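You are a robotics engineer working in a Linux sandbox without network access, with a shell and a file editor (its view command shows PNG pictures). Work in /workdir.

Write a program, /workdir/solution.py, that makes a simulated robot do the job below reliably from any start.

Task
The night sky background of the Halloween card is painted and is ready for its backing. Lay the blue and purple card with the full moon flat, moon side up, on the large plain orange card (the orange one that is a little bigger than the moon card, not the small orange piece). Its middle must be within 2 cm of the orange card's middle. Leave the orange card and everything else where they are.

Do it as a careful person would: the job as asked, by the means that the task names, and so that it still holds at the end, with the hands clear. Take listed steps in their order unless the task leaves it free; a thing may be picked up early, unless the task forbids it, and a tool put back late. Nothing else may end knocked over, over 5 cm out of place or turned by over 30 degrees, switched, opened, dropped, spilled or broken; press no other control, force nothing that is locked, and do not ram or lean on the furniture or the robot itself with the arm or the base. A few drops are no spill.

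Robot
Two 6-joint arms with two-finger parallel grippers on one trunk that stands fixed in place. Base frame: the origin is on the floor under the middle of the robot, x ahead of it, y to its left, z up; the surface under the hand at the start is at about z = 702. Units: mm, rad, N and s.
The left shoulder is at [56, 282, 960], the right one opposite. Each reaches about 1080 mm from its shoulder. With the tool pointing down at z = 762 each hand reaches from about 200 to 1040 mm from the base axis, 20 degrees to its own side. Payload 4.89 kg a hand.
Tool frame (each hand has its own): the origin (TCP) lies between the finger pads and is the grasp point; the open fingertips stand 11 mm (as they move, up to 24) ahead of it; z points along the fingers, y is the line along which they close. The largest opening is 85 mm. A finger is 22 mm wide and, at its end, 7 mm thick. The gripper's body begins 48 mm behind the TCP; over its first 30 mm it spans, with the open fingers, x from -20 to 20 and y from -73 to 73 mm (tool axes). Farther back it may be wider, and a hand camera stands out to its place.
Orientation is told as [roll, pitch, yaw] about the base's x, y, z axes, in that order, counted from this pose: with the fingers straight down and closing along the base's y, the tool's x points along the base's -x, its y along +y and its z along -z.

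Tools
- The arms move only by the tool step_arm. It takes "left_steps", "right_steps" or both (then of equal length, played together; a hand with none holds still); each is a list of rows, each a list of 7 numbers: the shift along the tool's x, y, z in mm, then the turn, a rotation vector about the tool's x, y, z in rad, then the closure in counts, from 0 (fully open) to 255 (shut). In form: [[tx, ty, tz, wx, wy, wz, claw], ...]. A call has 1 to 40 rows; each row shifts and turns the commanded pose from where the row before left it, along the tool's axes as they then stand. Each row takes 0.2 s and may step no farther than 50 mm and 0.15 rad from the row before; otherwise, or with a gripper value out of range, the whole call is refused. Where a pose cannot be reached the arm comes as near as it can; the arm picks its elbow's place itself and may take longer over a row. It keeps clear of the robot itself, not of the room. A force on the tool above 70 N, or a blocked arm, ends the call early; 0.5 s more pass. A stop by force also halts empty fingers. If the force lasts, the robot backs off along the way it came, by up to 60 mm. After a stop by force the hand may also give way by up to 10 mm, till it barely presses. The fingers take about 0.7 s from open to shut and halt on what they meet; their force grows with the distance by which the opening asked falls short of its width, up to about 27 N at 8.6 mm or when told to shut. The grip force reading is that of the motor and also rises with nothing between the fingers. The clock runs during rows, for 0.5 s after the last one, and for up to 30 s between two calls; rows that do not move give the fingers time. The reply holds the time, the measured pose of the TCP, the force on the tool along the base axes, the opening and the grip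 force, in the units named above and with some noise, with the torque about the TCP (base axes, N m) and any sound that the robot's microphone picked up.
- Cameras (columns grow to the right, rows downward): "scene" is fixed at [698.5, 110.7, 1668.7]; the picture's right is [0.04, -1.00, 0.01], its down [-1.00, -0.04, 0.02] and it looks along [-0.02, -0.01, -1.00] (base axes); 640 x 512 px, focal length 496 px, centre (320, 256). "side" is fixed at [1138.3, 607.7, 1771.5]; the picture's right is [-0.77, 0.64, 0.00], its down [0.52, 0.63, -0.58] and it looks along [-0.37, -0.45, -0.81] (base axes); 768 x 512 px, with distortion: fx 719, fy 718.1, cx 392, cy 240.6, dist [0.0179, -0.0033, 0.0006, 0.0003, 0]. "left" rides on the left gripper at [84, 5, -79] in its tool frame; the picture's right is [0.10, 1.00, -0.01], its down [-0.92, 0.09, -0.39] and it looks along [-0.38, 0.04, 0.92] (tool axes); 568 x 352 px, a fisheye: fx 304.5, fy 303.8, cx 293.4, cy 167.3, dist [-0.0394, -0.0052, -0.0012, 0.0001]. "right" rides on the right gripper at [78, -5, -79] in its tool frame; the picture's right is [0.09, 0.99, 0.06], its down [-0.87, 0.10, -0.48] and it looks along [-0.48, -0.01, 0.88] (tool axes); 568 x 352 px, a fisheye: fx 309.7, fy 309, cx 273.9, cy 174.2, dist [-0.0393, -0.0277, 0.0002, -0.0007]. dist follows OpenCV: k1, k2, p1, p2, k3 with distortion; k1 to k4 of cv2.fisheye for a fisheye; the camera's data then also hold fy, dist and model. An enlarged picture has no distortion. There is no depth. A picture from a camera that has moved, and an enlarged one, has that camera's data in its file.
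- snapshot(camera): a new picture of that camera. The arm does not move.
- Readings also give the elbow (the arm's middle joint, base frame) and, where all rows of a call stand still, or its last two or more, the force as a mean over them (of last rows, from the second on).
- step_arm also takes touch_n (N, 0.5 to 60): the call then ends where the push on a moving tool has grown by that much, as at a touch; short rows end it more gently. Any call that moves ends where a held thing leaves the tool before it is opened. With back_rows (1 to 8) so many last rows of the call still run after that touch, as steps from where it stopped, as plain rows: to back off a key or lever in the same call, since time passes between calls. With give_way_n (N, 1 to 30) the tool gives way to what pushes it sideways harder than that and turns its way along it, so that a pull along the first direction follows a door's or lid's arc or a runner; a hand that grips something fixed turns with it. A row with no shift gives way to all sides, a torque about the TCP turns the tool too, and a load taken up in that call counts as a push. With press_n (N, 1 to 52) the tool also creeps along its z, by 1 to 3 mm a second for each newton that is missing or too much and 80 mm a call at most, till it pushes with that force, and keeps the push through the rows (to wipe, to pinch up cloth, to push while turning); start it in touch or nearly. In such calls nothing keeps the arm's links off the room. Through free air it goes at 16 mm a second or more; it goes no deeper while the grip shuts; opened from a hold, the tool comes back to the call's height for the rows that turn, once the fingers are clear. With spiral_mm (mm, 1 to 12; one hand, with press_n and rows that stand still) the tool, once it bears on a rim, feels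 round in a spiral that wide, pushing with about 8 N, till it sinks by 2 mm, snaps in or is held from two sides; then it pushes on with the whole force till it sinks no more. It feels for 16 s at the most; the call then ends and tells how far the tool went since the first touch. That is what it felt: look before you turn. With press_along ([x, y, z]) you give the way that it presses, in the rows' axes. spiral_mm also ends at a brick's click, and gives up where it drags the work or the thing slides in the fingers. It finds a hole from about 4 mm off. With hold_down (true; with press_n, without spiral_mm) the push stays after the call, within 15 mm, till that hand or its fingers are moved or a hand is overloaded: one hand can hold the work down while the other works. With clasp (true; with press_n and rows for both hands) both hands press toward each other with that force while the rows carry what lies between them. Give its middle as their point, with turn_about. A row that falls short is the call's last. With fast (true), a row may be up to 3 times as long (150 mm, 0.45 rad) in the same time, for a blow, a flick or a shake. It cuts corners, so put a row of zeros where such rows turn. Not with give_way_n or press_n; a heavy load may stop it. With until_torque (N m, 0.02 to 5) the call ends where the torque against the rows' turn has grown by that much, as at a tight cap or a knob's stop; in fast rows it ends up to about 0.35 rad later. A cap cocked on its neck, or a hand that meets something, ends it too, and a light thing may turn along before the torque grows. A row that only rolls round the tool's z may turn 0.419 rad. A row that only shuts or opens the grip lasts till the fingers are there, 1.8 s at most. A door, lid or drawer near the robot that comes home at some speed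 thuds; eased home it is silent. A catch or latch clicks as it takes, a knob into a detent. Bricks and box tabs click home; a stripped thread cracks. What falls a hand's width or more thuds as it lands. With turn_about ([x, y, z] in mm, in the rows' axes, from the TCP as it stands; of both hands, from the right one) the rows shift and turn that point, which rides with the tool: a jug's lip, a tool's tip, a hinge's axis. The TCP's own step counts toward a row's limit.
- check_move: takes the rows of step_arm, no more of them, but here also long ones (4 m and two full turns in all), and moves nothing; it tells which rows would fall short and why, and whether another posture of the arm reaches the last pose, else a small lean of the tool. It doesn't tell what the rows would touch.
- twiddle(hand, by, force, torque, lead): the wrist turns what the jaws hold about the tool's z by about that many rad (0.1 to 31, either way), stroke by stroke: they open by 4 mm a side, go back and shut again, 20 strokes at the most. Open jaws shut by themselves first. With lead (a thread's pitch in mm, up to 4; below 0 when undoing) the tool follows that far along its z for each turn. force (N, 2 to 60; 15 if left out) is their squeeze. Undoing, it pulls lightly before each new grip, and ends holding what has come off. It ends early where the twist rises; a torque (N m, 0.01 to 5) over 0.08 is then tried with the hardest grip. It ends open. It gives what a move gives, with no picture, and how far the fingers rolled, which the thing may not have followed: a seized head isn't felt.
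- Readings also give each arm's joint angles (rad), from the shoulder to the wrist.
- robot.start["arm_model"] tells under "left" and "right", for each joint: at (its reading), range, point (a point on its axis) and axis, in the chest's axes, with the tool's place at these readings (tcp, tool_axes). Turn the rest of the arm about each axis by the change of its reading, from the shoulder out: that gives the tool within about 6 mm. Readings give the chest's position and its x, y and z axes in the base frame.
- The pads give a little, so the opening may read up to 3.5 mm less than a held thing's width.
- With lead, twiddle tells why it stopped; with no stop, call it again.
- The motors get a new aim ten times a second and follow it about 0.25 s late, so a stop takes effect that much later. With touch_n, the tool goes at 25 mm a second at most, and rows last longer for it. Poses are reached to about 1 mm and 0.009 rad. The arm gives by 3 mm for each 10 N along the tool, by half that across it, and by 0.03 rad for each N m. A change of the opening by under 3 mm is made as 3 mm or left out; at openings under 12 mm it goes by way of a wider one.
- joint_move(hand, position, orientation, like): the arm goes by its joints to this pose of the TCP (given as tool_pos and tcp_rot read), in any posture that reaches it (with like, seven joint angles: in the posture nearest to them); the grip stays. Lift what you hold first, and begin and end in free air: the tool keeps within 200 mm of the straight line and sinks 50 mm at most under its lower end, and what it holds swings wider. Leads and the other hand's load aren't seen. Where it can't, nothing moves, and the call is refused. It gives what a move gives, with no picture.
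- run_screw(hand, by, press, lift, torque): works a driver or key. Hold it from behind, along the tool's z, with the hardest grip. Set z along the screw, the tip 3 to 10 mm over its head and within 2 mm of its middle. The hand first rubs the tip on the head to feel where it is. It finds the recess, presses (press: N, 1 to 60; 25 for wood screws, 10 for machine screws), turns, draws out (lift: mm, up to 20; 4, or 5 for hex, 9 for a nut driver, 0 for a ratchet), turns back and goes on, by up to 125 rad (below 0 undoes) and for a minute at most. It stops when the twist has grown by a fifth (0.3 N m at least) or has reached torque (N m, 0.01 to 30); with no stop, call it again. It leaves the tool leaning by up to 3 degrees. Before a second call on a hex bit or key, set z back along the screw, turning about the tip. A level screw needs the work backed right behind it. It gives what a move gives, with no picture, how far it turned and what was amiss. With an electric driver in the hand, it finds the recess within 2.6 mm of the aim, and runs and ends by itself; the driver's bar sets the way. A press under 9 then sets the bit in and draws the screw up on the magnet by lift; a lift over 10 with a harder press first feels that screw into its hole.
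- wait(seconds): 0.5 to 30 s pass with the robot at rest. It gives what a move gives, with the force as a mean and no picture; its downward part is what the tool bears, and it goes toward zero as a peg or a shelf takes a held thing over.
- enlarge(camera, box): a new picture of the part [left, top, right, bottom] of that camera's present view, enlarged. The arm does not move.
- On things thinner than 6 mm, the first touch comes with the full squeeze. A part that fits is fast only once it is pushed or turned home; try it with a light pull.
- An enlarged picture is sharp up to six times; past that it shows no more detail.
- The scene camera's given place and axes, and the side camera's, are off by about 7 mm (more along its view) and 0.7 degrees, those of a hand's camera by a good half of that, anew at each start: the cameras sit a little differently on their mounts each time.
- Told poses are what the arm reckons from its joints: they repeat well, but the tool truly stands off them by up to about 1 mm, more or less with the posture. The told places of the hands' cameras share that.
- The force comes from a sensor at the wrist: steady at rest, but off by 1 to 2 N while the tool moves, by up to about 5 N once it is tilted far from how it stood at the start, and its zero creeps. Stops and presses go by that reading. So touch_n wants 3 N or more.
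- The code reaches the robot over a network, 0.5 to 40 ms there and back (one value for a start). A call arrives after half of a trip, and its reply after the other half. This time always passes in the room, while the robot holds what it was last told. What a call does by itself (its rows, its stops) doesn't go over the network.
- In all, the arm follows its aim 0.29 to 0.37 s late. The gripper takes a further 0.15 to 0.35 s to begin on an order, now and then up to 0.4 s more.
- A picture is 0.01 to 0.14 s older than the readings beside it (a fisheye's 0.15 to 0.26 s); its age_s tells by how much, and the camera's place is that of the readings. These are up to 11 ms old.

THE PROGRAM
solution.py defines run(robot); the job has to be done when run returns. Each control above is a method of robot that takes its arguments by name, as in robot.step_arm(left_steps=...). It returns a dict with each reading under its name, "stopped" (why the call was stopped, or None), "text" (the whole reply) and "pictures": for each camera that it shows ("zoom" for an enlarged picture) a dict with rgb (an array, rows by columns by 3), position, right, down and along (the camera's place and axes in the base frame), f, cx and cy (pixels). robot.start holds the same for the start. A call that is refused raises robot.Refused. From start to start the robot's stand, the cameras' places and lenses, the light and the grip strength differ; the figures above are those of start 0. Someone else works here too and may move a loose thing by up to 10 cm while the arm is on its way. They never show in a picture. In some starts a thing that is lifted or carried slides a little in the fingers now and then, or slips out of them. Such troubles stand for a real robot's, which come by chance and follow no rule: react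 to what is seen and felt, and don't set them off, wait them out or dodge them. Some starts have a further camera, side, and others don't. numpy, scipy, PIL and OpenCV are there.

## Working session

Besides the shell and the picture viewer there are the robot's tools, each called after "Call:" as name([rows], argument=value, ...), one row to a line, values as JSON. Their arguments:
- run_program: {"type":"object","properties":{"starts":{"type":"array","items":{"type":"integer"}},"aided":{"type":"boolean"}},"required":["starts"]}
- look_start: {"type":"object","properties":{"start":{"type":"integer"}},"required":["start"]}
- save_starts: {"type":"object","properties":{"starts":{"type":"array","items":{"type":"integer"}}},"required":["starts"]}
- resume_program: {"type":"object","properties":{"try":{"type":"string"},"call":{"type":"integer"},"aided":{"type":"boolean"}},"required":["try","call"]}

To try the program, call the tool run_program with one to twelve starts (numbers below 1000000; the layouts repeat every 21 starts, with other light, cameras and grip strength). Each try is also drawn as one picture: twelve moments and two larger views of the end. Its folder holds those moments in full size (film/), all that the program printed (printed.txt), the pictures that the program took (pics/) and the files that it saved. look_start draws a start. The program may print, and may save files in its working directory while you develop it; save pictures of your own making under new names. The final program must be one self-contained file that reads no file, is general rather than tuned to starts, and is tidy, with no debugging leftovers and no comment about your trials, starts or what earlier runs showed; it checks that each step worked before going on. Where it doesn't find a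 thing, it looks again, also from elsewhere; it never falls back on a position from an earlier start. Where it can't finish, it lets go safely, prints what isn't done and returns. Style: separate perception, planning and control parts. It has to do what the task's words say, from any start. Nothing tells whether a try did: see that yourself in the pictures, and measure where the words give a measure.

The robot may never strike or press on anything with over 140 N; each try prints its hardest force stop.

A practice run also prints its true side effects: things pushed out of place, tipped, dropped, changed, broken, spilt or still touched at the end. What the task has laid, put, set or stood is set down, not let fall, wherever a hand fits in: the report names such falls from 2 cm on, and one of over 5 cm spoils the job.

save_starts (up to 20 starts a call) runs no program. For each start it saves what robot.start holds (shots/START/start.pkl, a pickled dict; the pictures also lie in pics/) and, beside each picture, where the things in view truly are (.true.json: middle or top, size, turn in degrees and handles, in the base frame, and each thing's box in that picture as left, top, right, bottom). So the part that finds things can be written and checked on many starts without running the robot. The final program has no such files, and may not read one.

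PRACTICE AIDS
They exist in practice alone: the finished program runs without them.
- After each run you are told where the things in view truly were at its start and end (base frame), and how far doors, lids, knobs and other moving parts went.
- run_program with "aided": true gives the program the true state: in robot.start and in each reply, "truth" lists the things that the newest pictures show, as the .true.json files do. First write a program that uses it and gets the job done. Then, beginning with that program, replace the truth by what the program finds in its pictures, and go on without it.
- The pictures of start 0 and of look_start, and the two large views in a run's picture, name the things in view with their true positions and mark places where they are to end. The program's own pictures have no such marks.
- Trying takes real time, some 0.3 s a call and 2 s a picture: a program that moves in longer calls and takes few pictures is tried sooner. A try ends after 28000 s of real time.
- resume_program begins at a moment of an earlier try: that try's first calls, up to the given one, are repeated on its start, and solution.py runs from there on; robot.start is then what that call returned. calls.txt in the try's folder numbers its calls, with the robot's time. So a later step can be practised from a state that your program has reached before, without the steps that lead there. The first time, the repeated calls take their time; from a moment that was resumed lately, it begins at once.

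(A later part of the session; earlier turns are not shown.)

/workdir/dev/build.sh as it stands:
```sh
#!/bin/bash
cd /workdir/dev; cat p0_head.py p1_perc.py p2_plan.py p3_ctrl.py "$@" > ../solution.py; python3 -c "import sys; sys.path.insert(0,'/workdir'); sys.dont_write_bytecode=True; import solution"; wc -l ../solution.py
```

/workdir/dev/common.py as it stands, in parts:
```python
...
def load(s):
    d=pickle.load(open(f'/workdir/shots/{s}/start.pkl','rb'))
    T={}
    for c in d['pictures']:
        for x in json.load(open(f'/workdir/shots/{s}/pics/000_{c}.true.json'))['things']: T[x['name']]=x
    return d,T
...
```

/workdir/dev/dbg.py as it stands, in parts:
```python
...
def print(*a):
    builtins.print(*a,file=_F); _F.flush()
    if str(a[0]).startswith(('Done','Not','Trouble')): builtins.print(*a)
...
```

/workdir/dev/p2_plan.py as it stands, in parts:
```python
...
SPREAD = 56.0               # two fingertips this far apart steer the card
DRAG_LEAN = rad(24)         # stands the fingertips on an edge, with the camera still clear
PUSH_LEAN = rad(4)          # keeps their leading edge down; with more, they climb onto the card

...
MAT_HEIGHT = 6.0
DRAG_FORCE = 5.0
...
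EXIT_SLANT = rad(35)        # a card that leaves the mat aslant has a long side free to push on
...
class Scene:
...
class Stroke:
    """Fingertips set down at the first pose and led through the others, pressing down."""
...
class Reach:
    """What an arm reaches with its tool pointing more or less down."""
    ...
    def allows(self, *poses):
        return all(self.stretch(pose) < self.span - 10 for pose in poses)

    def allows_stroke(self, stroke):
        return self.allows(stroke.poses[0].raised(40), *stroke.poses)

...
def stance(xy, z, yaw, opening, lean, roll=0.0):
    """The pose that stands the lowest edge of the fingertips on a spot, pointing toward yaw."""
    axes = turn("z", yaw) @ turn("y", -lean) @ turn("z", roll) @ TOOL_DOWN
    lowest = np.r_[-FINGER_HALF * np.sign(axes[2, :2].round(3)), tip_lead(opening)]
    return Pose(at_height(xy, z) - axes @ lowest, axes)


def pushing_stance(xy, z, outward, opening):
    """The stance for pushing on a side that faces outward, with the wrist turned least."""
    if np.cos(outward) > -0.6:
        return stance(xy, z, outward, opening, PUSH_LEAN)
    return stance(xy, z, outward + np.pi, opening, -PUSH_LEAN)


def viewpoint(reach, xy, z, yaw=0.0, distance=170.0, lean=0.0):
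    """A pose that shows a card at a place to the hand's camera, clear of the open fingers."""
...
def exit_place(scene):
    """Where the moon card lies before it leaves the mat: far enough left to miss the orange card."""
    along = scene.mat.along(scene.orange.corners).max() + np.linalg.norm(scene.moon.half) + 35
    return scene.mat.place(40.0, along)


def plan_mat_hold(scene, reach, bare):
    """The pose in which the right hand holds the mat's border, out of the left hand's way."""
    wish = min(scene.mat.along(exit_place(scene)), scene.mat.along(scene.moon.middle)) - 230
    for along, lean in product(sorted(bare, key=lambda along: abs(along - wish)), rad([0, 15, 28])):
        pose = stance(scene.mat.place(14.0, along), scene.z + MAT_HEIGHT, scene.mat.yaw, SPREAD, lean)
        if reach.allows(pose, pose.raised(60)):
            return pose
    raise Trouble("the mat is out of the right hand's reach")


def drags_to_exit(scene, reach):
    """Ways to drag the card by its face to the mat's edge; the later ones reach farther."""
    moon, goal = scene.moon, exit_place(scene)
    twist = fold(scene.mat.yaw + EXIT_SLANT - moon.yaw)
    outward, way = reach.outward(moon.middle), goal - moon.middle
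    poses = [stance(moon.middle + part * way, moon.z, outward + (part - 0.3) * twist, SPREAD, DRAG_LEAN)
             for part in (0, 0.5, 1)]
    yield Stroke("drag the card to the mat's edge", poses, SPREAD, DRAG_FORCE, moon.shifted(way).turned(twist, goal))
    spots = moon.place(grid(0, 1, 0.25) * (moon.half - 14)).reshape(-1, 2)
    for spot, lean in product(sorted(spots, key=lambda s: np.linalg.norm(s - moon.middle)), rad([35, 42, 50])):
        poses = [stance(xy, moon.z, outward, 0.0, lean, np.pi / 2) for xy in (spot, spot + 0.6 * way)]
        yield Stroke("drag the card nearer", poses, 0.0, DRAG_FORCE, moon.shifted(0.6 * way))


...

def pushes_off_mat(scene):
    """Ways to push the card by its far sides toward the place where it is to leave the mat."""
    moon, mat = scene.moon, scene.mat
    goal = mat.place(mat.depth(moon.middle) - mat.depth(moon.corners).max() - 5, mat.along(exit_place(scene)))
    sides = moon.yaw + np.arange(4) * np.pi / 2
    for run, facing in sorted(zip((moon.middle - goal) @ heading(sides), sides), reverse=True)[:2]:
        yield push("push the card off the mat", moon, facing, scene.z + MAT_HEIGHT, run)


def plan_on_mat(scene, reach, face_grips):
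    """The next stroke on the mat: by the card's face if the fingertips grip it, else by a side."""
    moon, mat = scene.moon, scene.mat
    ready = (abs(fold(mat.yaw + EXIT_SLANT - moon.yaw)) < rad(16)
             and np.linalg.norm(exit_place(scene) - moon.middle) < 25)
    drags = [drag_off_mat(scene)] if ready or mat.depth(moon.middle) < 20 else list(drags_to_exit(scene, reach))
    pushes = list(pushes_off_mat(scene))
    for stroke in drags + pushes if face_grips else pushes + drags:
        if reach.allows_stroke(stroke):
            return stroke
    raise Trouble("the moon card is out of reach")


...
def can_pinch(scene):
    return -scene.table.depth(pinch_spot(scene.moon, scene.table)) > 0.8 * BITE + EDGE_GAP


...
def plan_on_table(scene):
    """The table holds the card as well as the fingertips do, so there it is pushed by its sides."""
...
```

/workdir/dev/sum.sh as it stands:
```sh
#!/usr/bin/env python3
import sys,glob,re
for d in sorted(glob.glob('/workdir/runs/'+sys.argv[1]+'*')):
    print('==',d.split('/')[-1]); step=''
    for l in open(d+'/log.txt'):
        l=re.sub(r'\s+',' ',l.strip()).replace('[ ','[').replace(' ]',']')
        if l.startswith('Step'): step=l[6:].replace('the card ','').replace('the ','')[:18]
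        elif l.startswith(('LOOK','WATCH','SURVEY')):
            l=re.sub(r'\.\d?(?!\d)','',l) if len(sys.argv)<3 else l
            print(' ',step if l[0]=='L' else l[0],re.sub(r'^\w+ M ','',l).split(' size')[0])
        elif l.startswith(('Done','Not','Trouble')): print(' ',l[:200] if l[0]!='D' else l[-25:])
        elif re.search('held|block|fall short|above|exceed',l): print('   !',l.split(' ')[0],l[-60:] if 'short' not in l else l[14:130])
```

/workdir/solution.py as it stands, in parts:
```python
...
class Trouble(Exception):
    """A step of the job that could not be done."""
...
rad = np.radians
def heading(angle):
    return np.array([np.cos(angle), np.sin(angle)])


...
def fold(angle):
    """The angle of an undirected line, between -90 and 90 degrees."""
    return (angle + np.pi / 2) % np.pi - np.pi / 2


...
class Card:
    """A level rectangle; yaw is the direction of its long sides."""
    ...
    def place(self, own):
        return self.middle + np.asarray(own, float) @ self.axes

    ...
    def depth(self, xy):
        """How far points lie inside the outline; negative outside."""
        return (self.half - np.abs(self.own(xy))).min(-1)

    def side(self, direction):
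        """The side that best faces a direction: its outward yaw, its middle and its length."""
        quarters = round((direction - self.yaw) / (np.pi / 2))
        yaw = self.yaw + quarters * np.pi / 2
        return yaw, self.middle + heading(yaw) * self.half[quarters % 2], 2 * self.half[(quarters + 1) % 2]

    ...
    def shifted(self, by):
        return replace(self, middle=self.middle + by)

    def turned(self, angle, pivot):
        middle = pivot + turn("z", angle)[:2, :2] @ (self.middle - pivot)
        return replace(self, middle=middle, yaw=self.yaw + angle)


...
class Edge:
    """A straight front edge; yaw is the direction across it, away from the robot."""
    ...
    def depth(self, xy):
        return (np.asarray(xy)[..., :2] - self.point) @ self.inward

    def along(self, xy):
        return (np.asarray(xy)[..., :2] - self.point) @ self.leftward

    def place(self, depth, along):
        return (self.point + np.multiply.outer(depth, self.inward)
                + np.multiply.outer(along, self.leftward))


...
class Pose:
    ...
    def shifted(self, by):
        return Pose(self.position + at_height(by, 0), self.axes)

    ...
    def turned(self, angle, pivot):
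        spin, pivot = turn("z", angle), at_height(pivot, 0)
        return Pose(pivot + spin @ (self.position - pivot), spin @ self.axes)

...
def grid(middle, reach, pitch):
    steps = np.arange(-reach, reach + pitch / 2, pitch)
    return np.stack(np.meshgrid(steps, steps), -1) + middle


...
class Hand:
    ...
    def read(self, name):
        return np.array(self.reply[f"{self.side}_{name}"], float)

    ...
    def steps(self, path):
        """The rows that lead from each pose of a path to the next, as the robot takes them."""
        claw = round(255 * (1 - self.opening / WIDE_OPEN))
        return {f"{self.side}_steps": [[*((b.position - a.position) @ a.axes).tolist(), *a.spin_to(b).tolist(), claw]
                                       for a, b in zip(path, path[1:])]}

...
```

```bash
cd /workdir/dev; ./sum.sh 016; sed -e 's/ O\[.*//' ../runs/016_start1/log.txt | cut -c1-180 | sed -n 22,66p
```

```text
== 016_start1
  S [1008 -3] y55 err[0 1] 0 O [0 0] 1 mat -163 -0 gap -224 tab 82 -0
  drag nearer [947 -41] y55 err[0 0] 0 O [0 0] 1 mat -165 -0 gap -162 dev [2 2] -0
  drag nearer [922 -58] y55 err[0 0] 0 O [0 0] 1 mat -165 -0 gap -137 dev [0 0] 0
  drag to mat's edge [905 -69] y42 err[-0 0] 0 O [0 0] 1 mat -164 -0 gap -125 dev [1 1] 7
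  Trouble: the moon card is out of reach
  drag to mat's edge [905 -69] y42 err[-0 0] 0 O [0 0] 1 mat -164 -0 gap -125 dev [-0 -0] 0
  Trouble: the moon card is out of reach
  drag to mat's edge [905 -69] y42 err[-0 0] 0 O [0 0] 1 mat -164 -0 gap -125 dev [0 0] 0
  Trouble: the moon card is out of reach
  Not done: the moon card has not been laid on the middle of the orange card.
== 016_start11
  S [1043 174] y11 err[2 -0] -1 O [1 -0] -0 mat -185 4 gap -242 tab 86 4
  drag nearer [1071 122] y11 err[2 -0] -0 O [1 -0] -0 mat -185 4 gap -266 dev [28 -51] 0
  drag nearer [984 110] y11 err[1 -0] -0 O [1 -0] -0 mat -184 5 gap -180 dev [1 -0] 0
  drag to mat's edge [924 103] y39 err[1 -0] 0 O [1 -0] -0 mat -184 4 gap -132 dev [-0 -1] -1
  drag off mat [770 90] y39 err[2 0] 0 O [1 -0] -0 mat -184 4 gap 23 dev [-14 -1] -0
   ! 60 7, -85] right hand): the held thing left the tool; the comma
  straighten card [740 165] y8 err[1 0] 1 O [1 -0] -0 mat -184 4 gap 62 dev [3 -0] 1
  push over table's  [645 152] y7 err[0 0] -1 O [1 -0] -0 mat -184 4 gap 159 dev [3 1] -1
  W [643 155] y8 err[-1 3] -0 O [1 -0] -0 mat -184 4 gap 159
  W [666 -110] y8 err[0 1] -0 O [1 -0] -0 mat -184 4 gap 159
  lay on orange card [668 -112] y8 err[2 0] 0 O [2 0] -0 mat -184 4 gap 158 dev [0 -0] 1
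  push in from table [702 -106] y8 err[1 -0] 0 O [2 0] -0 mat -184 4 gap 123 dev [-4 -1] 0
  square up [706 -106] y7 err[1 -0] -0 O [2 0] -0 mat -184 4 gap 119 dev [-0 -0] -0
  rd, 4 mm from its middle.
== 016_start13
  S [997 15] y32 err[0 1] 0 O [0 0] 1 mat -155 -1 gap -226 tab 85 -1
  drag nearer [1086 -21] y31 err[0 1] 0 O [0 0] 1 mat -155 -1 gap -316 dev [88 -37] -1
  drag nearer [970 -33] y30 err[-0 0] -0 O [0 0] 1 mat -155 -0 gap -199 dev [1 0] -1
  drag nearer [925 -37] y30 err[0 0] -0 O [0 0] 1 mat -155 -0 gap -154 dev [1 1] -0
  drag to mat's edge [892 -42] y34 err[0 0] 0 O [0 0] 1 mat -154 -0 gap -122 dev [-1 -0] -0
  drag off mat [749 -40] y33 err[0 0] -0 O [0 0] 1 mat -154 -0 gap 21 dev [-12 0] -0
  straighten card [730 22] y5 err[-0 -0] 0 O [0 0] 1 mat -154 -0 gap 53 dev [4 -1] -0
  push over table's  [635 13] y5 err[0 0] 0 O [0 0] 1 mat -154 -0 gap 148 dev [-0 -0] -0
  W [633 13] y5 err[-1 0] 0 O [0 0] 1 mat -154 -0 gap 148
  W [634 -215] y12 err[-1 1] -0 O [0 0] 1 mat -154 -0 gap 148
  lay on orange card [637 -222] y5 err[0 0] 1 O [0 -0] 1 mat -154 -0 gap 141 dev [-0 -2] 0
  push in from table [675 -218] y5 err[0 -0] -0 O [0 0] 1 mat -154 -0 gap 103 dev [-5 -0] -0
  rd, 5 mm from its middle.
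== 016_start16
  S [980 -6] y30 err[-0 1] -0 O [0 1] 0 mat -142 -5 gap -232 tab 77 -5
  drag nearer [1055 0] y29 err[-1 1] 0 O [0 1] 0 mat -142 -5 gap -306 dev [75 7] -1
  drag nearer [943 -30] y29 err[-1 2] -0 O [0 1] 0 mat -143 -5 gap -197 dev [0 1] 0
  drag to mat's edge [869 -53] y29 err[-0 1] -0 O [0 1] 0 mat -142 -5 gap -126 dev [0 0] 0
  drag off mat [723 -40] y30 err[0 1] 0 O [0 1] 0 mat -143 -5 gap 22 dev [-13 0] 1
   ! 59 , -255] right hand): the held thing left the tool; the comma
  straighten card [705 36] y-1 err[-0 0] 0 O [0 1] 0 mat -142 -5 gap 61 dev [1 0] 0
  push over table's  [609 40] y-2 err[-0 0] -0 O [0 1] 0 mat -142 -5 gap 157 dev [-1 1] -0
  W [608 39] y-2 err[-1 -0] -0 O [0 1] 0 mat -142 -5 gap 157
  W [592 -210] y-1 err[-1 0] 0 O [0 1] 0 mat -142 -5 gap 157
  lay on orange card [595 -209] y-1 err[-0 1] 0 O [0 1] 0 mat -142 -5 gap 147 dev [2 -0] 0
  push in from table [621 -210] y-1 err[0 1] 0 O [0 1] 0 mat -142 -5 gap 121 dev [-5 0] -0
  rd, 5 mm from its middle.
== 016_start19
  S [1034 102] y42 err[-0 -0] 0 O [0 -0] 0 mat -172 1 gap -253 tab 95 1
  drag nearer [966 55] y42 err[0 0] 0 O [0 -0] 0 mat -171 1 gap -184 dev [3 1] 0
  drag to mat's edge [914 23] y36 err[0 0] -0 O [0 -0] 0 mat -172 1 gap -130 dev [0 1] 0
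  drag off mat [780 18] y37 err[-0 0] 0 O [0 -0] 0 mat -172 1 gap 3 dev [5 -1] 1
   ! 52 , -160] right hand): the held thing left the tool; the comma
  straighten card [760 112] y-0 err[-0 0] 0 O [0 -0] 0 mat -172 1 gap 37 dev [11 -0] 0
  push over table's  [634 116] y-1 err[0 -0] -0 O [0 -0] 0 mat -172 1 gap 163 dev [1 2] -0
  W [637 114] y-1 err[3 -2] 0 O [0 -0] 0 mat -172 1 gap 163
  W [648 -171] y-0 err[1 -1] 0 O [0 -0] 0 mat -172 1 gap 163
  lay on orange card [645 -169] y-0 err[0 -0] 0 O [0 -1] 0 mat -172 1 gap 159 dev [1 0] 0
  push in from table [691 -170] y-0 err[0 -0] 0 O [0 -0] 0 mat -172 1 gap 114 dev [-4 2] 0
  rd, 5 mm from its middle.
== 016_start20
  S [905 157] y21 err[-0 -0] -1 O [-0 0] -0 mat -33 -3 gap -261 tab 87 -3
  drag to mat's edge [777 108] y31 err[-0 -0] -0 O [-0 0] -0 mat -33 -3 gap -138 dev [4 1] -0
  drag off mat [637 116] y32 err[-0 -0] 0 O [-0 0] -0 mat -32 -3 gap 2 dev [6 -0] 0
   ! 45 , -112] right hand): the held thing left the tool; the comma
  straighten card [625 167] y11 err[0 -0] -0 O [-0 0] -0 mat -32 -3 gap 24 dev [8 -0] -0
  turn away from mat [598 215] y31 err[-0 -1] -1 O [-0 0] -0 mat -32 -3 gap 46 dev [-5 -3] -0
  straighten card [585 264] y11 err[-0 -0] -0 O [-0 0] -0 mat -32 -3 gap 69 dev [6 -0] 0
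  push over table's  [497 247] y11 err[0 -0] -0 O [-0 0] -0 mat -32 -3 gap 156 dev [-1 1] 0
   ! 78 left hand would fall short: row 5, 6, 7, 8, 9, 10, 11, 12, 13, 14, 15, 16, 17, 18, 19 (row 5: the arm would meet the
   ! 79 left hand would fall short: row 5 (row 5: the arm would meet the robot's body; short by 16.0 mm and 0.017 rad; anoth
   ! 80 left hand would fall short: row 5 (row 5: the arm would meet the robot's body; short by 10.0 mm and 0.0 rad; another
  W [498 247] y12 err[1 -0] 0 O [-0 0] -0 mat -32 -3 gap 156
  W [486 -92] y11 err[-0 1] -0 O [-0 0] -0 mat -32 -3 gap 156
  lay on orange card [485 -94] y11 err[-0 0] -0 O [-1 0] -0 mat -32 -3 gap 148 dev [0 -0] 0
  push in from table [512 -88] y11 err[-0 0] -0 O [-1 0] -0 mat -32 -3 gap 121 dev [-6 -1] -0
  rd, 6 mm from its middle.
== 016_start8
  S [1045 230] y36 err[0 -0] -0 O [0 1] -0 mat -185 1 gap -255 tab 80 1
  drag nearer [978 189] y37 err[0 0] -0 O [0 1] -0 mat -185 1 gap -186 dev [5 4] 0
  drag to mat's edge [927 155] y37 err[0 -0] -1 O [0 1] -0 mat -185 1 gap -134 dev [3 0] 1
  drag off mat [784 151] y38 err[-0 1] 0 O [0 1] -0 mat -184 1 gap 8 dev [-0 -0] 1
   ! 52 7, -37] right hand): the held thing left the tool; the comma
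  straighten card [755 233] y5 err[-0 -0] 0 O [0 1] -0 mat -183 1 gap 49 dev [2 0] 0
  push over table's  [639 224] y5 err[-0 0] -0 O [0 1] -0 mat -183 1 gap 165 dev [-0 1] 0
  W [639 223] y4 err[-0 -0] -0 O [0 1] -0 mat -183 1 gap 165
  W [653 -42] y4 err[0 1] 0 O [0 1] -0 mat -183 1 gap 165
  lay on orange card [655 -44] y5 err[0 0] 0 O [0 1] -0 mat -183 1 gap 157 dev [1 0] 0
  push in from table [678 -42] y5 err[-0 0] 0 O [0 1] -0 mat -183 1 gap 133 dev [-8 -1] 0
  rd, 8 mm from its middle.
   21 snapshot left  M[1008, -5, 799] y55 t0 [799, 800]
   22 snapshot scene  M[1008, -5, 799] y55 t0 [799, 800]
   23 28.5s l  p[936.6, 25.5, 953.1] F[-0.6, 0.5, -0.1] o85.1 q4 0.45 RF0.0  M[1008, -5, 799] y55 t0 [799, 800]
   24 snapshot left  M[1008, -5, 799] y55 t0 [799, 800]
  SURVEY M [1008.2   -3.8] y55.5 err[0.2 1.2] 0 O [0.8 0.8] 1 mat -163.3 -0.3 gap -224 tab 82.3 -0.3 size [131.3 101.6] [137.2 107.1] [[102.0, 132.0], [108.0, 138.0]] z 794.1
   25 31.6s r  p[810.5, -331.1, 963.3] F[-0.9, -0.1, 0.6] o85.1 q4 1.136 RF0.6  M[1008, -5, 799] y55 t0 [799, 800]
   26 snapshot right  M[1008, -5, 799] y55 t0 [799, 800]
   27 33.4s r  p[875.7, -296.3, 833.2] F[-0.1, 0.3, 1.0] o56.3 q4 0.967 RF1.0  M[1008, -5, 799] y55 t0 [799, 800]
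   28 36.1s r {'touch': 3.5} p[875.5, -296.4, 819.2] F[0.3, 0.2, 1.3] o56.3 q4 0.981 RF1.3  M[1008, -5, 799] y55 t0 [799, 800]
   29 38.5s r {'press': 20.0} p[875.5, -296.2, 819.0] F[-4.9, 0.2, 21.0] o57.0 q4 0.979 RF21.0  M[1008, -5, 799] y55 t0 [799, 800]
Step: drag the card nearer
   30 41.8s l  p[1000.1, 0.4, 837.5] F[-0.5, 0.6, 0.0] o0.0 q4 0.428 RF21.0  M[1008, -5, 799] y55 t0 [799, 800]
   31 44.6s l {'touch': 3.5} p[1001.5, -1.5, 822.3] F[-1.1, 0.6, 0.6] o0.0 q4 0.391 RF21.6  M[1008, -5, 799] y55 t0 [799, 800]
   32 snapshot left  M[1008, -5, 799] y55 t0 [799, 800]
   33 49.8s l {'press': 5.0} p[937.4, -39.8, 822.1] F[1.2, 2.6, 4.2] o0.0 q4 0.756 RF21.0  M[948, -42, 799] y55 t0 [799, 800]
   34 51.8s l  p[937.5, -40.6, 848.7] F[0.0, 0.6, -0.6] o0.0 q4 0.749 RF21.3  M[947, -42, 799] y55 t0 [799, 800]
   35 55.5s l  p[876.4, -8.9, 947.0] F[0.0, 0.0, -0.1] o85.1 q4 0.761 RF20.9  M[947, -42, 799] y55 t0 [799, 800]
   36 snapshot left  M[947, -42, 799] y55 t0 [799, 800]
  LOOK M [947.5 -41.7] y55.1 err[0.5 0.3] 0 O [0.8 0.8] 1 mat -165.1 -0.3 gap -162 dev [2.7 2. ] -0
Step: drag the card nearer
   37 59.1s l  p[940.3, -38.5, 838.3] F[-0.3, 0.4, -0.3] o0.0 q4 0.744 RF21.0  M[947, -42, 799] y55 t0 [799, 800]
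   38 62.0s l {'touch': 3.5} p[941.3, -37.6, 822.1] F[-0.6, 0.6, 2.0] o0.0 q4 0.742 RF21.0  M[947, -42, 799] y55 t0 [799, 800]
   39 snapshot left  M[947, -42, 799] y55 t0 [799, 800]
   40 65.2s l {'press': 5.0} p[915.3, -55.2, 821.9] F[1.6, 2.6, 5.0] o0.0 q4 0.833 RF20.6  M[923, -59, 799] y55 t0 [799, 800]
   41 66.3s l  p[914.3, -55.6, 848.9] F[0.0, 0.7, -0.8] o0.0 q4 0.834 RF21.2  M[922, -59, 799] y55 t0 [799, 800]
   42 70.0s l  p[854.7, -21.8, 948.1] F[0.3, 0.2, -0.4] o84.8 q4 0.834 RF21.1  M[922, -59, 799] y55 t0 [799, 800]
   43 snapshot left  M[922, -59, 799] y55 t0 [799, 800]
  LOOK M [922.3 -58.5] y55.3 err[0.3 0.5] 0 O [0.8 0.8] 1 mat -165.0 -0.3 gap -137 dev [0.7 0.3] 0
Step: drag the card to the mat's edge
   44 71.8s l  p[924.3, -59.6, 835.8] F[-0.4, 1.0, 0.5] o56.0 q4 0.503 RF19.4  M[922, -59, 799] y55 t0 [799, 800]
   45 74.5s l {'touch': 3.5} p[924.6, -59.6, 822.8] F[-1.1, 1.3, 3.2] o56.0 q4 0.51 RF18.9  M[922, -59, 799] y55 t0 [799, 800]
   46 snapshot left  M[922, -59, 799] y55 t0 [799, 800]
   47 77.9s l {'press': 5.0} p[906.1, -72.6, 822.5] F[1.5, 1.2, 4.9] o56.0 q4 0.588 RF19.1  M[906, -70, 799] y42 t0 [799, 800]
   48 79.0s l  p[906.0, -71.6, 849.5] F[0.1, 0.7, -0.1] o56.0 q4 0.567 RF19.0  M[906, -70, 799] y42 t0 [799, 800]
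   49 81.0s l  p[860.6, -45.7, 957.9] F[0.2, 0.3, 0.2] o84.8 q4 0.34 RF19.3  M[906, -70, 799] y42 t0 [799, 800]
   50 snapshot left  M[906, -70, 799] y42 t0 [799, 800]
  LOOK M [905.8 -69.1] y42.2 err[-0.2  0.9] 0 O [0.8 0.8] 1 mat -164.2 -0.3 gap -125 dev [1.6 1.3] 7
Trouble: the moon card is out of reach
   51 82.4s r  p[875.5, -296.3, 848.6] F[0.2, 0.3, 0.1] o56.3 q4 0.956 RF0.1  M[906, -70, 799] y42 t0 [799, 800]
   52 83.3s r  p[875.4, -296.3, 859.2] F[0.4, 0.5, 0.2] o56.3 q4 0.946 RF0.2  M[906, -70, 799] y42 t0 [799, 800]
   53 86.2s r  p[686.4, -629.0, 1025.5] F[0.1, 0.3, 0.2] o56.3 q4 1.393 RF0.2  M[906, -70, 799] y42 t0 [799, 800]
   54 88.8s l  p[838.8, -30.9, 946.9] F[0.0, 0.6, 0.4] o84.8 q4 0.895 RF0.1  M[906, -70, 799] y42 t0 [799, 800]
   55 snapshot left  M[906, -70, 799] y42 t0 [799, 800]
  LOOK M [905.6 -69.2] y42.2 err[-0.4  0.8] 0 O [0.8 0.8] 1 mat -164.3 -0.3 gap -125 dev [-0.2 -0.1] 0
   56 92.1s r  p[812.5, -331.4, 963.1] F[0.1, 0.0, 0.7] o85.1 q4 1.126 RF0.7  M[906, -70, 799] y42 t0 [799, 800]
```

View /workdir/runs/016_start1/film.png

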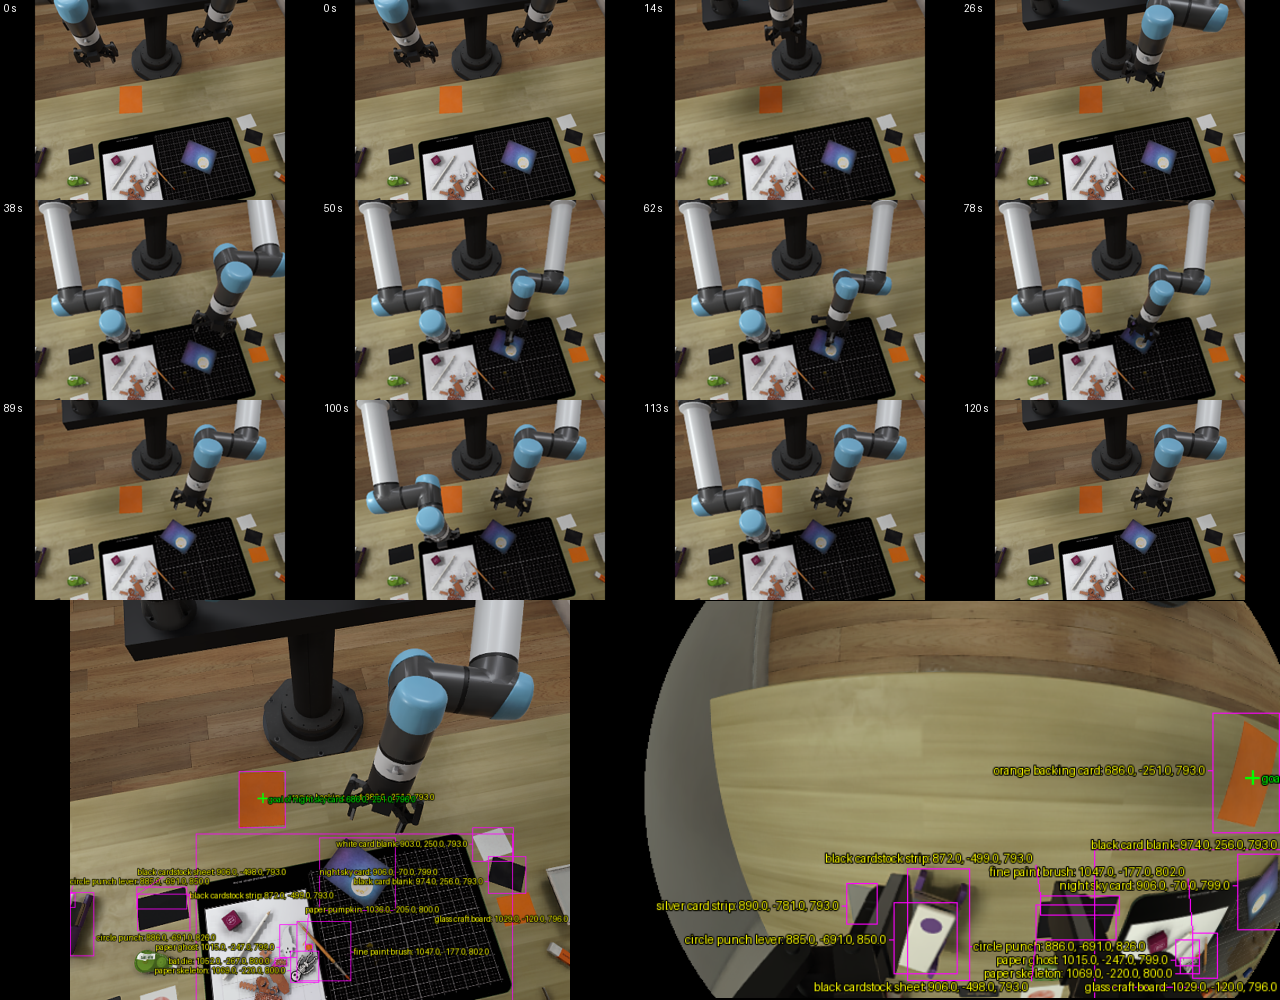

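```bash
cd /workdir/dev; cat common.py; cat t5.py; python3 - <<'E'
import json,glob
for s in list(range(0,19)):
    out=[]
    for n in (s,s+21):
        T={}
        for f in glob.glob(f'/workdir/shots/{n}/pics/*.true.json')+glob.glob(f'/workdir/shots/{n}/*.true.json'):
            t=json.load(open(f)); t=t['things'] if isinstance(t,dict) else t
            for x in t: T[x['name']]=x
        g=lambda k:(T[k]['centre'],T[k]['yaw']) if k in T else None
        out.append(f"{n}: M{g('night sky card')} O{g('orange backing card')} B{g('glass craft board')} {T.get('glass craft board',{}).get('size')}".replace('.0',''))
    print(*out,sep='\n')
E
```

```text
import pickle,json,numpy as np,cv2,os
def load(s):
    d=pickle.load(open(f'/workdir/shots/{s}/start.pkl','rb'))
    T={}
    for c in d['pictures']:
        for x in json.load(open(f'/workdir/shots/{s}/pics/000_{c}.true.json'))['things']: T[x['name']]=x
    return d,T
def project(p,P):
    P=np.asarray(P,float)
    R=np.array([p['right'],p['down'],p['along']],float)
    c=(P-np.asarray(p['position']))@R.T
    x,y,z=c[...,0],c[...,1],c[...,2]
    k=p.get('dist')
    if p.get('model')=='fisheye':
        r=np.hypot(x,y)+1e-9; th=np.arctan2(r,z); t2=th*th
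        s=th*(1+t2*(k[0]+t2*(k[1]+t2*(k[2]+t2*k[3]))))/r
        u,v=x*s,y*s
        u=np.where(th>1.3,1e3,u)
    else:
        u,v=x/z,y/z
        if k is not None:
            r2=u*u+v*v; g=1+r2*(k[0]+r2*(k[1]+r2*k[4]))
            u,v=u*g+2*k[2]*u*v+k[3]*(r2+2*u*u), v*g+k[2]*(r2+2*v*v)+2*k[3]*u*v
    return np.stack([p['cx']+p['f']*u,p['cy']+p.get('fy',p['f'])*v],-1)
def top(p,z,x0,x1,y0,y1,res):
    X,Y=np.meshgrid(np.arange(x1,x0,-res),np.arange(y1,y0,-res),indexing='ij')
    uv=project(p,np.stack([X,Y,np.full_like(X,z)],-1)).astype(np.float32)
    return cv2.remap(p['rgb'],uv[...,0],uv[...,1],cv2.INTER_LINEAR)
from common import *
from scipy.spatial.transform import Rotation as Rot
np.set_printoptions(precision=2,suppress=True,linewidth=200)
A=[]
for s in range(40):
    d,T=load(s)
    for h in('left','right'):
        R=Rot.from_euler('xyz',d[h+'_tcp_rot']).as_matrix()@np.diag([-1,1,-1]); p=d['pictures'][h]
        a=R.T@p['along']
        A.append(np.r_[R.T@(p['position']-d[h+'_tool_pos']),np.degrees(np.arctan2(-a[0],a[2])),np.degrees(np.arcsin(a[1])),p['cx'],p['cy'],d[h+'_tool_pos'][2]-T['orange backing card']['centre'][2]])
A=np.array(A);print(A.min(0),A.max(0),A.mean(0),sep='\n')
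print(A[np.argsort(A[:,3])][::4])
0: M([956, 228, 708], 150) O([640, -33, 702], -97) BNone None
21: M([956, 228, 708], 150) O([640, -33, 702], -97) BNone None
1: M([1008, -5, 799], -35) O([686, -251, 793], -99) BNone None
22: M([1008, -5, 799], -35) O([686, -251, 793], -99) BNone None
2: M([898, 81, 846], -27) O([527, -199, 840], -97) BNone None
23: M([898, 80, 846], -27) O([527, -199, 840], -97) BNone None
3: M([901, 54, 720], 99) O([584, -197, 715], -77) BNone None
24: M([901, 54, 720], 99) O([584, -197, 715], -77) BNone None
4: M([931, 172, 794], -59) O([615, -138, 788], -95) BNone None
25: M([931, 172, 794], -59) O([615, -138, 788], -95) BNone None
5: M([956, 101, 779], -53) O([657, -150, 773], -98) BNone None
26: M([956, 101, 779], -53) O([657, -150, 773], -98) BNone None
6: M([914, 166, 837], -44) O([574, -120, 831], -92) BNone None
27: M([914, 166, 837], -44) O([574, -120, 831], -92) BNone None
7: M([862, 269, 794], -37) O([581, 5, 788], -88) B([895, 159, 791], -84) [595, 330, 6]
28: M([862, 269, 794], -37) O([581, 5, 788], -88) BNone None
8: M([1045, 231, 870], -53) O([686, -42, 863], -85) BNone None
29: M([1045, 231, 870], -53) O([686, -42, 863], -85) BNone None
9: M([901, 220, 862], -46) O([557, -49, 856], -100) BNone None
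30: M([901, 220, 862], -46) O([557, -49, 856], -100) BNone None
10: M([1051, 275, 820], -41) O([695, -29, 813], -87) BNone None
31: M([1051, 275, 820], -41) O([695, -29, 813], -87) BNone None
11: M([1041, 175, 904], -78) O([705, -105, 897], -82) BNone None
32: M([1041, 175, 904], -78) O([705, -105, 897], -82) BNone None
12: M([924, 145, 768], -46) O([637, -123, 762], -93) BNone None
33: M([924, 145, 768], -46) O([637, -123, 762], -93) BNone None
13: M([997, 14, 792], 122) O([680, -218, 786], -85) BNone None
34: M([997, 15, 792], 122) O([680, -217, 786], -84) BNone None
14: M([921, 205, 765], -59) O([586, -73, 759], -83) BNone None
35: M([921, 205, 765], -59) O([586, -73, 759], -83) BNone None
15: M([895, 8, 721], -63) O([561, -197, 715], -77) BNone None
36: M([895, 8, 721], -63) O([561, -197, 715], -77) BNone None
16: M([981, -8, 739], -59) O([627, -213, 733], -92) BNone None
37: M([981, -8, 739], -59) O([627, -212, 733], -92) BNone None
17: M([928, 136, 822], 136) O([579, -170, 815], -97) BNone None
38: M([928, 136, 822], 136) O([579, -170, 815], -97) BNone None
18: M([938, 165, 782], 114) O([641, -107, 776], -88) BNone None
39: M([938, 165, 782], 114) O([641, -107, 776], -88) BNone None
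```

```bash
cd /workdir/dev; ls -la --time-style=full-iso p?_*.py ../solution.py; grep -n "exit_place\|drag_off_mat\|drags_off_mat\|def is_at" p?_*.py; ls ../runs | tail -8
```

```text
-rw-r--r-- 1 agent agent 59353 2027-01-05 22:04:11.878559996 +0000 ../solution.py
-rw-r--r-- 1 agent agent  4334 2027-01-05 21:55:52.373887227 +0000 p0_head.py
-rw-r--r-- 1 agent agent 14784 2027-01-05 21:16:02.439927434 +0000 p1_perc.py
-rw-r--r-- 1 agent agent 16782 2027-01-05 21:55:52.373656177 +0000 p2_plan.py
-rw-r--r-- 1 agent agent 20833 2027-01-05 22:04:11.871964736 +0000 p3_ctrl.py
p2_plan.py:151:def exit_place(scene):
p2_plan.py:159:    wish = min(scene.mat.along(exit_place(scene)), scene.mat.along(scene.moon.middle)) - 230
p2_plan.py:169:    moon, goal = scene.moon, exit_place(scene)
p2_plan.py:181:def drag_off_mat(scene):
p2_plan.py:196:    goal = mat.place(mat.depth(moon.middle) - mat.depth(moon.corners).max() - 5, mat.along(exit_place(scene)))
p2_plan.py:206:             and np.linalg.norm(exit_place(scene) - moon.middle) < 25)
p2_plan.py:207:    drags = [drag_off_mat(scene)] if ready or mat.depth(moon.middle) < 20 else list(drags_to_exit(scene, reach))
p3_ctrl.py:75:    def is_at(self, pose):
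015_start7
016_start1
016_start11
016_start13
016_start16
016_start19
016_start20
016_start8
```

```bash
cd /workdir/dev; python3 - <<'E'
s=open('p2_plan.py').read()
a=s.index('def drags_to_exit('); b=s.index('def pushes_off_mat(')
s=s[:a]+'''def drag_to_exit(scene, reach):
    """Drag the card by its face to the mat's edge, steering it to the slant at which it is to leave."""
    moon, goal = scene.moon, exit_place(scene)
    twist = fold(scene.mat.yaw + EXIT_SLANT - moon.yaw)
    outward, way = reach.outward(moon.middle), goal - moon.middle
    poses = [stance(moon.middle + part * way, moon.z, outward + (part - 0.3) * twist, SPREAD, DRAG_LEAN)
             for part in (0, 0.5, 1)]
    return Stroke("drag the card to the mat's edge", poses, SPREAD, DRAG_FORCE, moon.shifted(way).turned(twist, goal))


def drags_nearer(scene, reach):
    """Ways to drag a far card toward the mat's edge with shut fingers; the later ones reach farther."""
    moon = scene.moon
    outward, way = reach.outward(moon.middle), 0.7 * (exit_place(scene) - moon.middle)
    spots = moon.place(grid(0, 1, 0.25) * (moon.half - 14)).reshape(-1, 2)
    for spot, lean in product(sorted(spots, key=lambda s: np.linalg.norm(s - moon.middle)), FAR_LEANS):
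        poses = [stance(xy, moon.z, outward, 0.0, lean, np.pi / 2) for xy in (spot, spot + way)]
        yield Stroke("drag the card nearer", poses, 0.0, DRAG_FORCE, moon.shifted(way))


def drags_off_mat(scene, reach):
    """Ways to drag the card over the mat's edge and down to the table; the later ones reach farther."""
    moon, mat = scene.moon, scene.mat
    outward, rear = reach.outward(moon.middle), mat.depth(moon.corners).max()
    spot = moon.middle + 20 * mat.inward
    ways = [0, max(mat.depth(spot), 1), rear, rear + 8, rear + 25]
    heights = scene.z + MAT_HEIGHT * np.array([1, 1, 0.6, 0.15, 0.15])
    spread = [(yaw, SPREAD, DRAG_LEAN, 0.0) for yaw in np.linspace(mat.yaw, outward, 3)]
    shut = [(outward, 0.0, lean, np.pi / 2) for lean in FAR_LEANS]
    for yaw, opening, lean, roll in spread + shut:
        poses = [stance(spot - way * mat.inward, z, yaw, opening, lean, roll) for way, z in zip(ways, heights)]
        yield Stroke("drag the card off the mat", poses, opening, DRAG_FORCE, moon.shifted(-(rear + 8) * mat.inward))


'''+s[b:]
a=s.index('    ready = (abs(fold(mat.yaw + EXIT'); b=s.index('    pushes = list(pushes_off_mat')
s=s[:a]+'''    leaving = mat.depth(moon.middle) < 20
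    at_exit = np.linalg.norm(exit_place(scene) - moon.middle) < 25
    aslant = abs(fold(mat.yaw + EXIT_SLANT - moon.yaw)) < rad(16)
    drags = [] if leaving or (at_exit and aslant) else [drag_to_exit(scene, reach)]
    drags += drags_off_mat(scene, reach) if leaving or at_exit else drags_nearer(scene, reach)
'''+s[b:]
s=s.replace('''PUSH_LEAN = rad(4) ''','''FAR_LEANS = rad([35, 42, 50])   # reach farther, with the camera turned aside
PUSH_LEAN = rad(4) ''')
open('p2_plan.py','w').write(s)
E
./build.sh
cat > sim.py <<'E'
import sys; sys.dont_write_bytecode=True; sys.path.insert(0,'/workdir')
from solution import *
from common import load
import collections
d,T=load(0)
L,R=(Reach(d['arm_model'][h],np.array(d['chest position'])) for h in('left','right'))
rng=np.random.default_rng(int(sys.argv[1])); wide=float(sys.argv[2])
res=collections.Counter(); kinds=collections.Counter(); lens=collections.Counter()
lay=[load(s)[1] for s in range(21)]
for n in range(1500):
    T=lay[n%21]; o,m=T['orange backing card'],T['night sky card']
    sh=rng.uniform(-1,1,2)*wide; z=o['centre'][2]+rng.uniform(-1,1)*wide
    ty=rad(rng.uniform(-6,6))
    O=Card(np.array(o['centre'][:2])+sh,ty+rad(rng.uniform(-15,15)),137,107,z)
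    table=Edge(O.middle-rng.uniform(72,98)*heading(ty),ty)
    mat=Edge(O.middle+rng.uniform(170,215)*heading(ty),ty)
    M=Card(np.array(m['centre'][:2])+sh,fold(rad(m['yaw']+90+rng.uniform(-1,1)*wide)),131,101,z+6)
    if n%2: M=M.shifted(heading(rng.uniform(0,7))*rng.uniform(40,100))
    s=Scene(O,M,table,mat); steps=[]
    try:
        a=mat.along(O.middle); plan_mat_hold(s,R,np.arange(a-120,a+40,10.))
        for i in range(20):
            if s.on_mat: st=plan_on_mat(s,L,True)
            elif can_pinch(s): break
            else:
                st=plan_on_table(s)
                if not L.allows_stroke(st): raise Trouble('table stroke out of reach '+st.purpose)
            viewpoint(L,s.moon.middle,z)
            steps.append(st.purpose+(' shut' if st.opening==0 else '')); s.moon=st.outcome
            if s.orange.depth(s.moon.place(grid(0,1,.05)*s.moon.half)).max()>0: raise Trouble('touches orange after '+st.purpose)
        else: raise Trouble('loop '+steps[-1])
        res['ok']+=1; lens[len(steps)]+=1
    except Trouble as t:
        res[str(t)]+=1
        if res[str(t)]<4: print(n%21,t,M.middle.round(),round(z),s.moon.middle.round(),round(np.degrees(s.moon.yaw)),O.middle.round(),len(steps))
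    kinds.update(set(steps))
print(res,kinds,sorted(lens.items()),sep='\n')
E
python3 sim.py 0 0; python3 sim.py 1 40
```

```text
1280 ../solution.py
1 table stroke out of reach straighten the card [1078.  -22.] 793 [824. -74.] 55 [ 686. -251.] 3
13 table stroke out of reach straighten the card [984.  67.] 786 [819. -41.] 32 [ 680. -218.] 3
1 table stroke out of reach straighten the card [1008.   -5.] 793 [809. -73.] 55 [ 686. -251.] 3
1 the moon card is out of reach [1083.  -44.] 793 [1083.  -44.] 55 [ 686. -251.] 0
Counter({'ok': 1432, 'table stroke out of reach straighten the card': 67, 'the moon card is out of reach': 1})
Counter({"push the card over the table's edge": 1432, 'straighten the card': 1432, 'drag the card off the mat': 1419, "drag the card to the mat's edge": 1410, 'drag the card nearer shut': 421, 'drag the card off the mat shut': 80, 'turn the card away from the mat': 1})
[(3, 22), (4, 1061), (5, 337), (6, 12)]
1 table stroke out of reach straighten the card [1050.    9.] 813 [ 784. -100.] 51 [ 690. -289.] 3
1 table stroke out of reach straighten the card [978. -27.] 798 [796. -89.] 74 [ 656. -273.] 3
13 table stroke out of reach straighten the card [1034.   11.] 813 [846. -50.] 12 [ 717. -221.] 3
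11 touches orange after straighten the card [1035.  221.] 887 [804. -60.] 11 [ 737. -137.] 4
11 table stroke out of reach turn the card away from the mat [1039.  213.] 881 [856.  59.] 2 [ 735. -134.] 3
19 table stroke out of reach turn the card away from the mat [1067.   71.] 774 [838. -10.] 19 [ 728. -203.] 3
13 table stroke out of reach turn the card away from the mat [1100.  -36.] 810 [839. -69.] 8 [ 714. -256.] 3
1 table stroke out of reach push the card over the table's edge [951.  64.] 814 [860. 150.] -9 [ 719. -214.] 2
11 touches orange after straighten the card [1073.  180.] 912 [817. -40.] 13 [ 737. -100.] 4
1 the moon card is out of reach [1114.   17.] 758 [1114.   17.] 69 [ 718. -231.] 0
11 table stroke out of reach push the card over the table's edge [1076.  139.] 892 [818. -19.] -11 [ 740. -141.] 4
1 the moon card is out of reach [1105.  -20.] 775 [1105.  -20.] 55 [ 689. -288.] 0
Counter({'ok': 1404, 'table stroke out of reach straighten the card': 78, 'table stroke out of reach turn the card away from the mat': 12, 'touches orange after straighten the card': 2, "table stroke out of reach push the card over the table's edge": 2, 'the moon card is out of reach': 2})
Counter({'straighten the card': 1408, "push the card over the table's edge": 1404, 'drag the card off the mat': 1397, "drag the card to the mat's edge": 1392, 'drag the card nearer shut': 382, 'drag the card off the mat shut': 101, 'turn the card away from the mat': 3})
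[(3, 19), (4, 1095), (5, 279), (6, 11)]
```

```bash
cd /workdir/dev; python3 - <<'E'
s=open('p2_plan.py').read()
a=s.index('def exit_place('); b=s.index('def plan_mat_hold(')
s=s[:a]+'@@'+s[b:]
s=s.replace('exit_place(scene)','exit_place(scene, reach)').replace('pushes_off_mat(scene)','pushes_off_mat(scene, reach)')
s=s.replace('@@','''def exit_place(scene, reach):
    """Where the moon card lies before it leaves the mat.

    That is far enough left for it to miss the orange card, and for upright fingers to reach its far side.
    """
    mat = scene.mat
    least = mat.along(scene.orange.corners).max() + np.linalg.norm(scene.moon.half) + 35
    for along in least + np.arange(0, 130, 5):
        if reach.allows(pushing_stance(mat.place(-45.0, along - 60), scene.z + 40, mat.yaw, SPREAD)):
            break
    return mat.place(40.0, along)


''').replace('(moon.half - 14)','(moon.half - 9)')
open('p2_plan.py','w').write(s)
E
./build.sh; python3 sim.py 0 0; python3 sim.py 1 40; python3 - <<'E'
import sys; sys.dont_write_bytecode=True; sys.path.insert(0,'/workdir')
from solution import *
from common import load
d,T=load(0); L=Reach(d['arm_model']['left'],np.array(d['chest position'])); print(vars(L)); print(d['arm_model']['left']['range'])
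E
```

```text
1287 ../solution.py
1 table stroke out of reach straighten the card [1008.   -5.] 793 [839.  35.] 55 [ 686. -251.] 2
1 table stroke out of reach straighten the card [1008.   -5.] 793 [837.  33.] 55 [ 686. -251.] 2
1 table stroke out of reach straighten the card [927.  18.] 793 [827.  28.] 55 [ 686. -251.] 1
Counter({'ok': 1497, 'table stroke out of reach straighten the card': 3})
Counter({'straighten the card': 1497, "push the card over the table's edge": 1497, 'drag the card off the mat': 1490, "drag the card to the mat's edge": 1440, 'drag the card nearer shut': 420, 'drag the card off the mat shut': 10, 'turn the card away from the mat': 1})
[(3, 24), (4, 1081), (5, 380), (6, 12)]
1 table stroke out of reach straighten the card [1026.   -6.] 816 [863.  28.] 88 [ 704. -252.] 2
1 table stroke out of reach straighten the card [1015.  -25.] 824 [830.  10.] 59 [ 693. -271.] 2
1 table stroke out of reach push the card over the table's edge [951.  64.] 814 [860. 150.] -9 [ 719. -214.] 2
1 table stroke out of reach straighten the card [1014.  -26.] 814 [848.  16.] 83 [ 692. -272.] 2
11 table stroke out of reach turn the card away from the mat [1117.  190.] 916 [894. 165.] -5 [ 742. -135.] 3
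1 the moon card is out of reach [1114.   17.] 758 [1114.   17.] 69 [ 718. -231.] 0
1 the moon card is out of reach [1105.  -20.] 775 [1105.  -20.] 55 [ 689. -288.] 0
Counter({'ok': 1487, 'table stroke out of reach straighten the card': 9, 'the moon card is out of reach': 2, "table stroke out of reach push the card over the table's edge": 1, 'table stroke out of reach turn the card away from the mat': 1})
Counter({'straighten the card': 1488, "push the card over the table's edge": 1487, 'drag the card off the mat': 1480, "drag the card to the mat's edge": 1444, 'drag the card nearer shut': 379, 'drag the card off the mat shut': 18, 'turn the card away from the mat': 3})
[(3, 22), (4, 1108), (5, 346), (6, 11)]
{'base': array([ 60. , 420.1, 960.2]), 'offset': np.float64(134.05823999999998), 'tool': np.float64(242.05650999999997), 'wrist': np.float64(100.08689999999999), 'span': np.float64(816.8478067551507)}
[[-2.96706, 2.96706], [-1.65806, 1.95477], [0.0, 0.0], [0.03491, 2.86234], [-1.15192, 4.76475], [-2.96706, 2.96706], [-3.05433, 3.05433]]
```

```bash
cd /workdir/dev; ./build.sh dbg.py
```

```text
1337 ../solution.py
```

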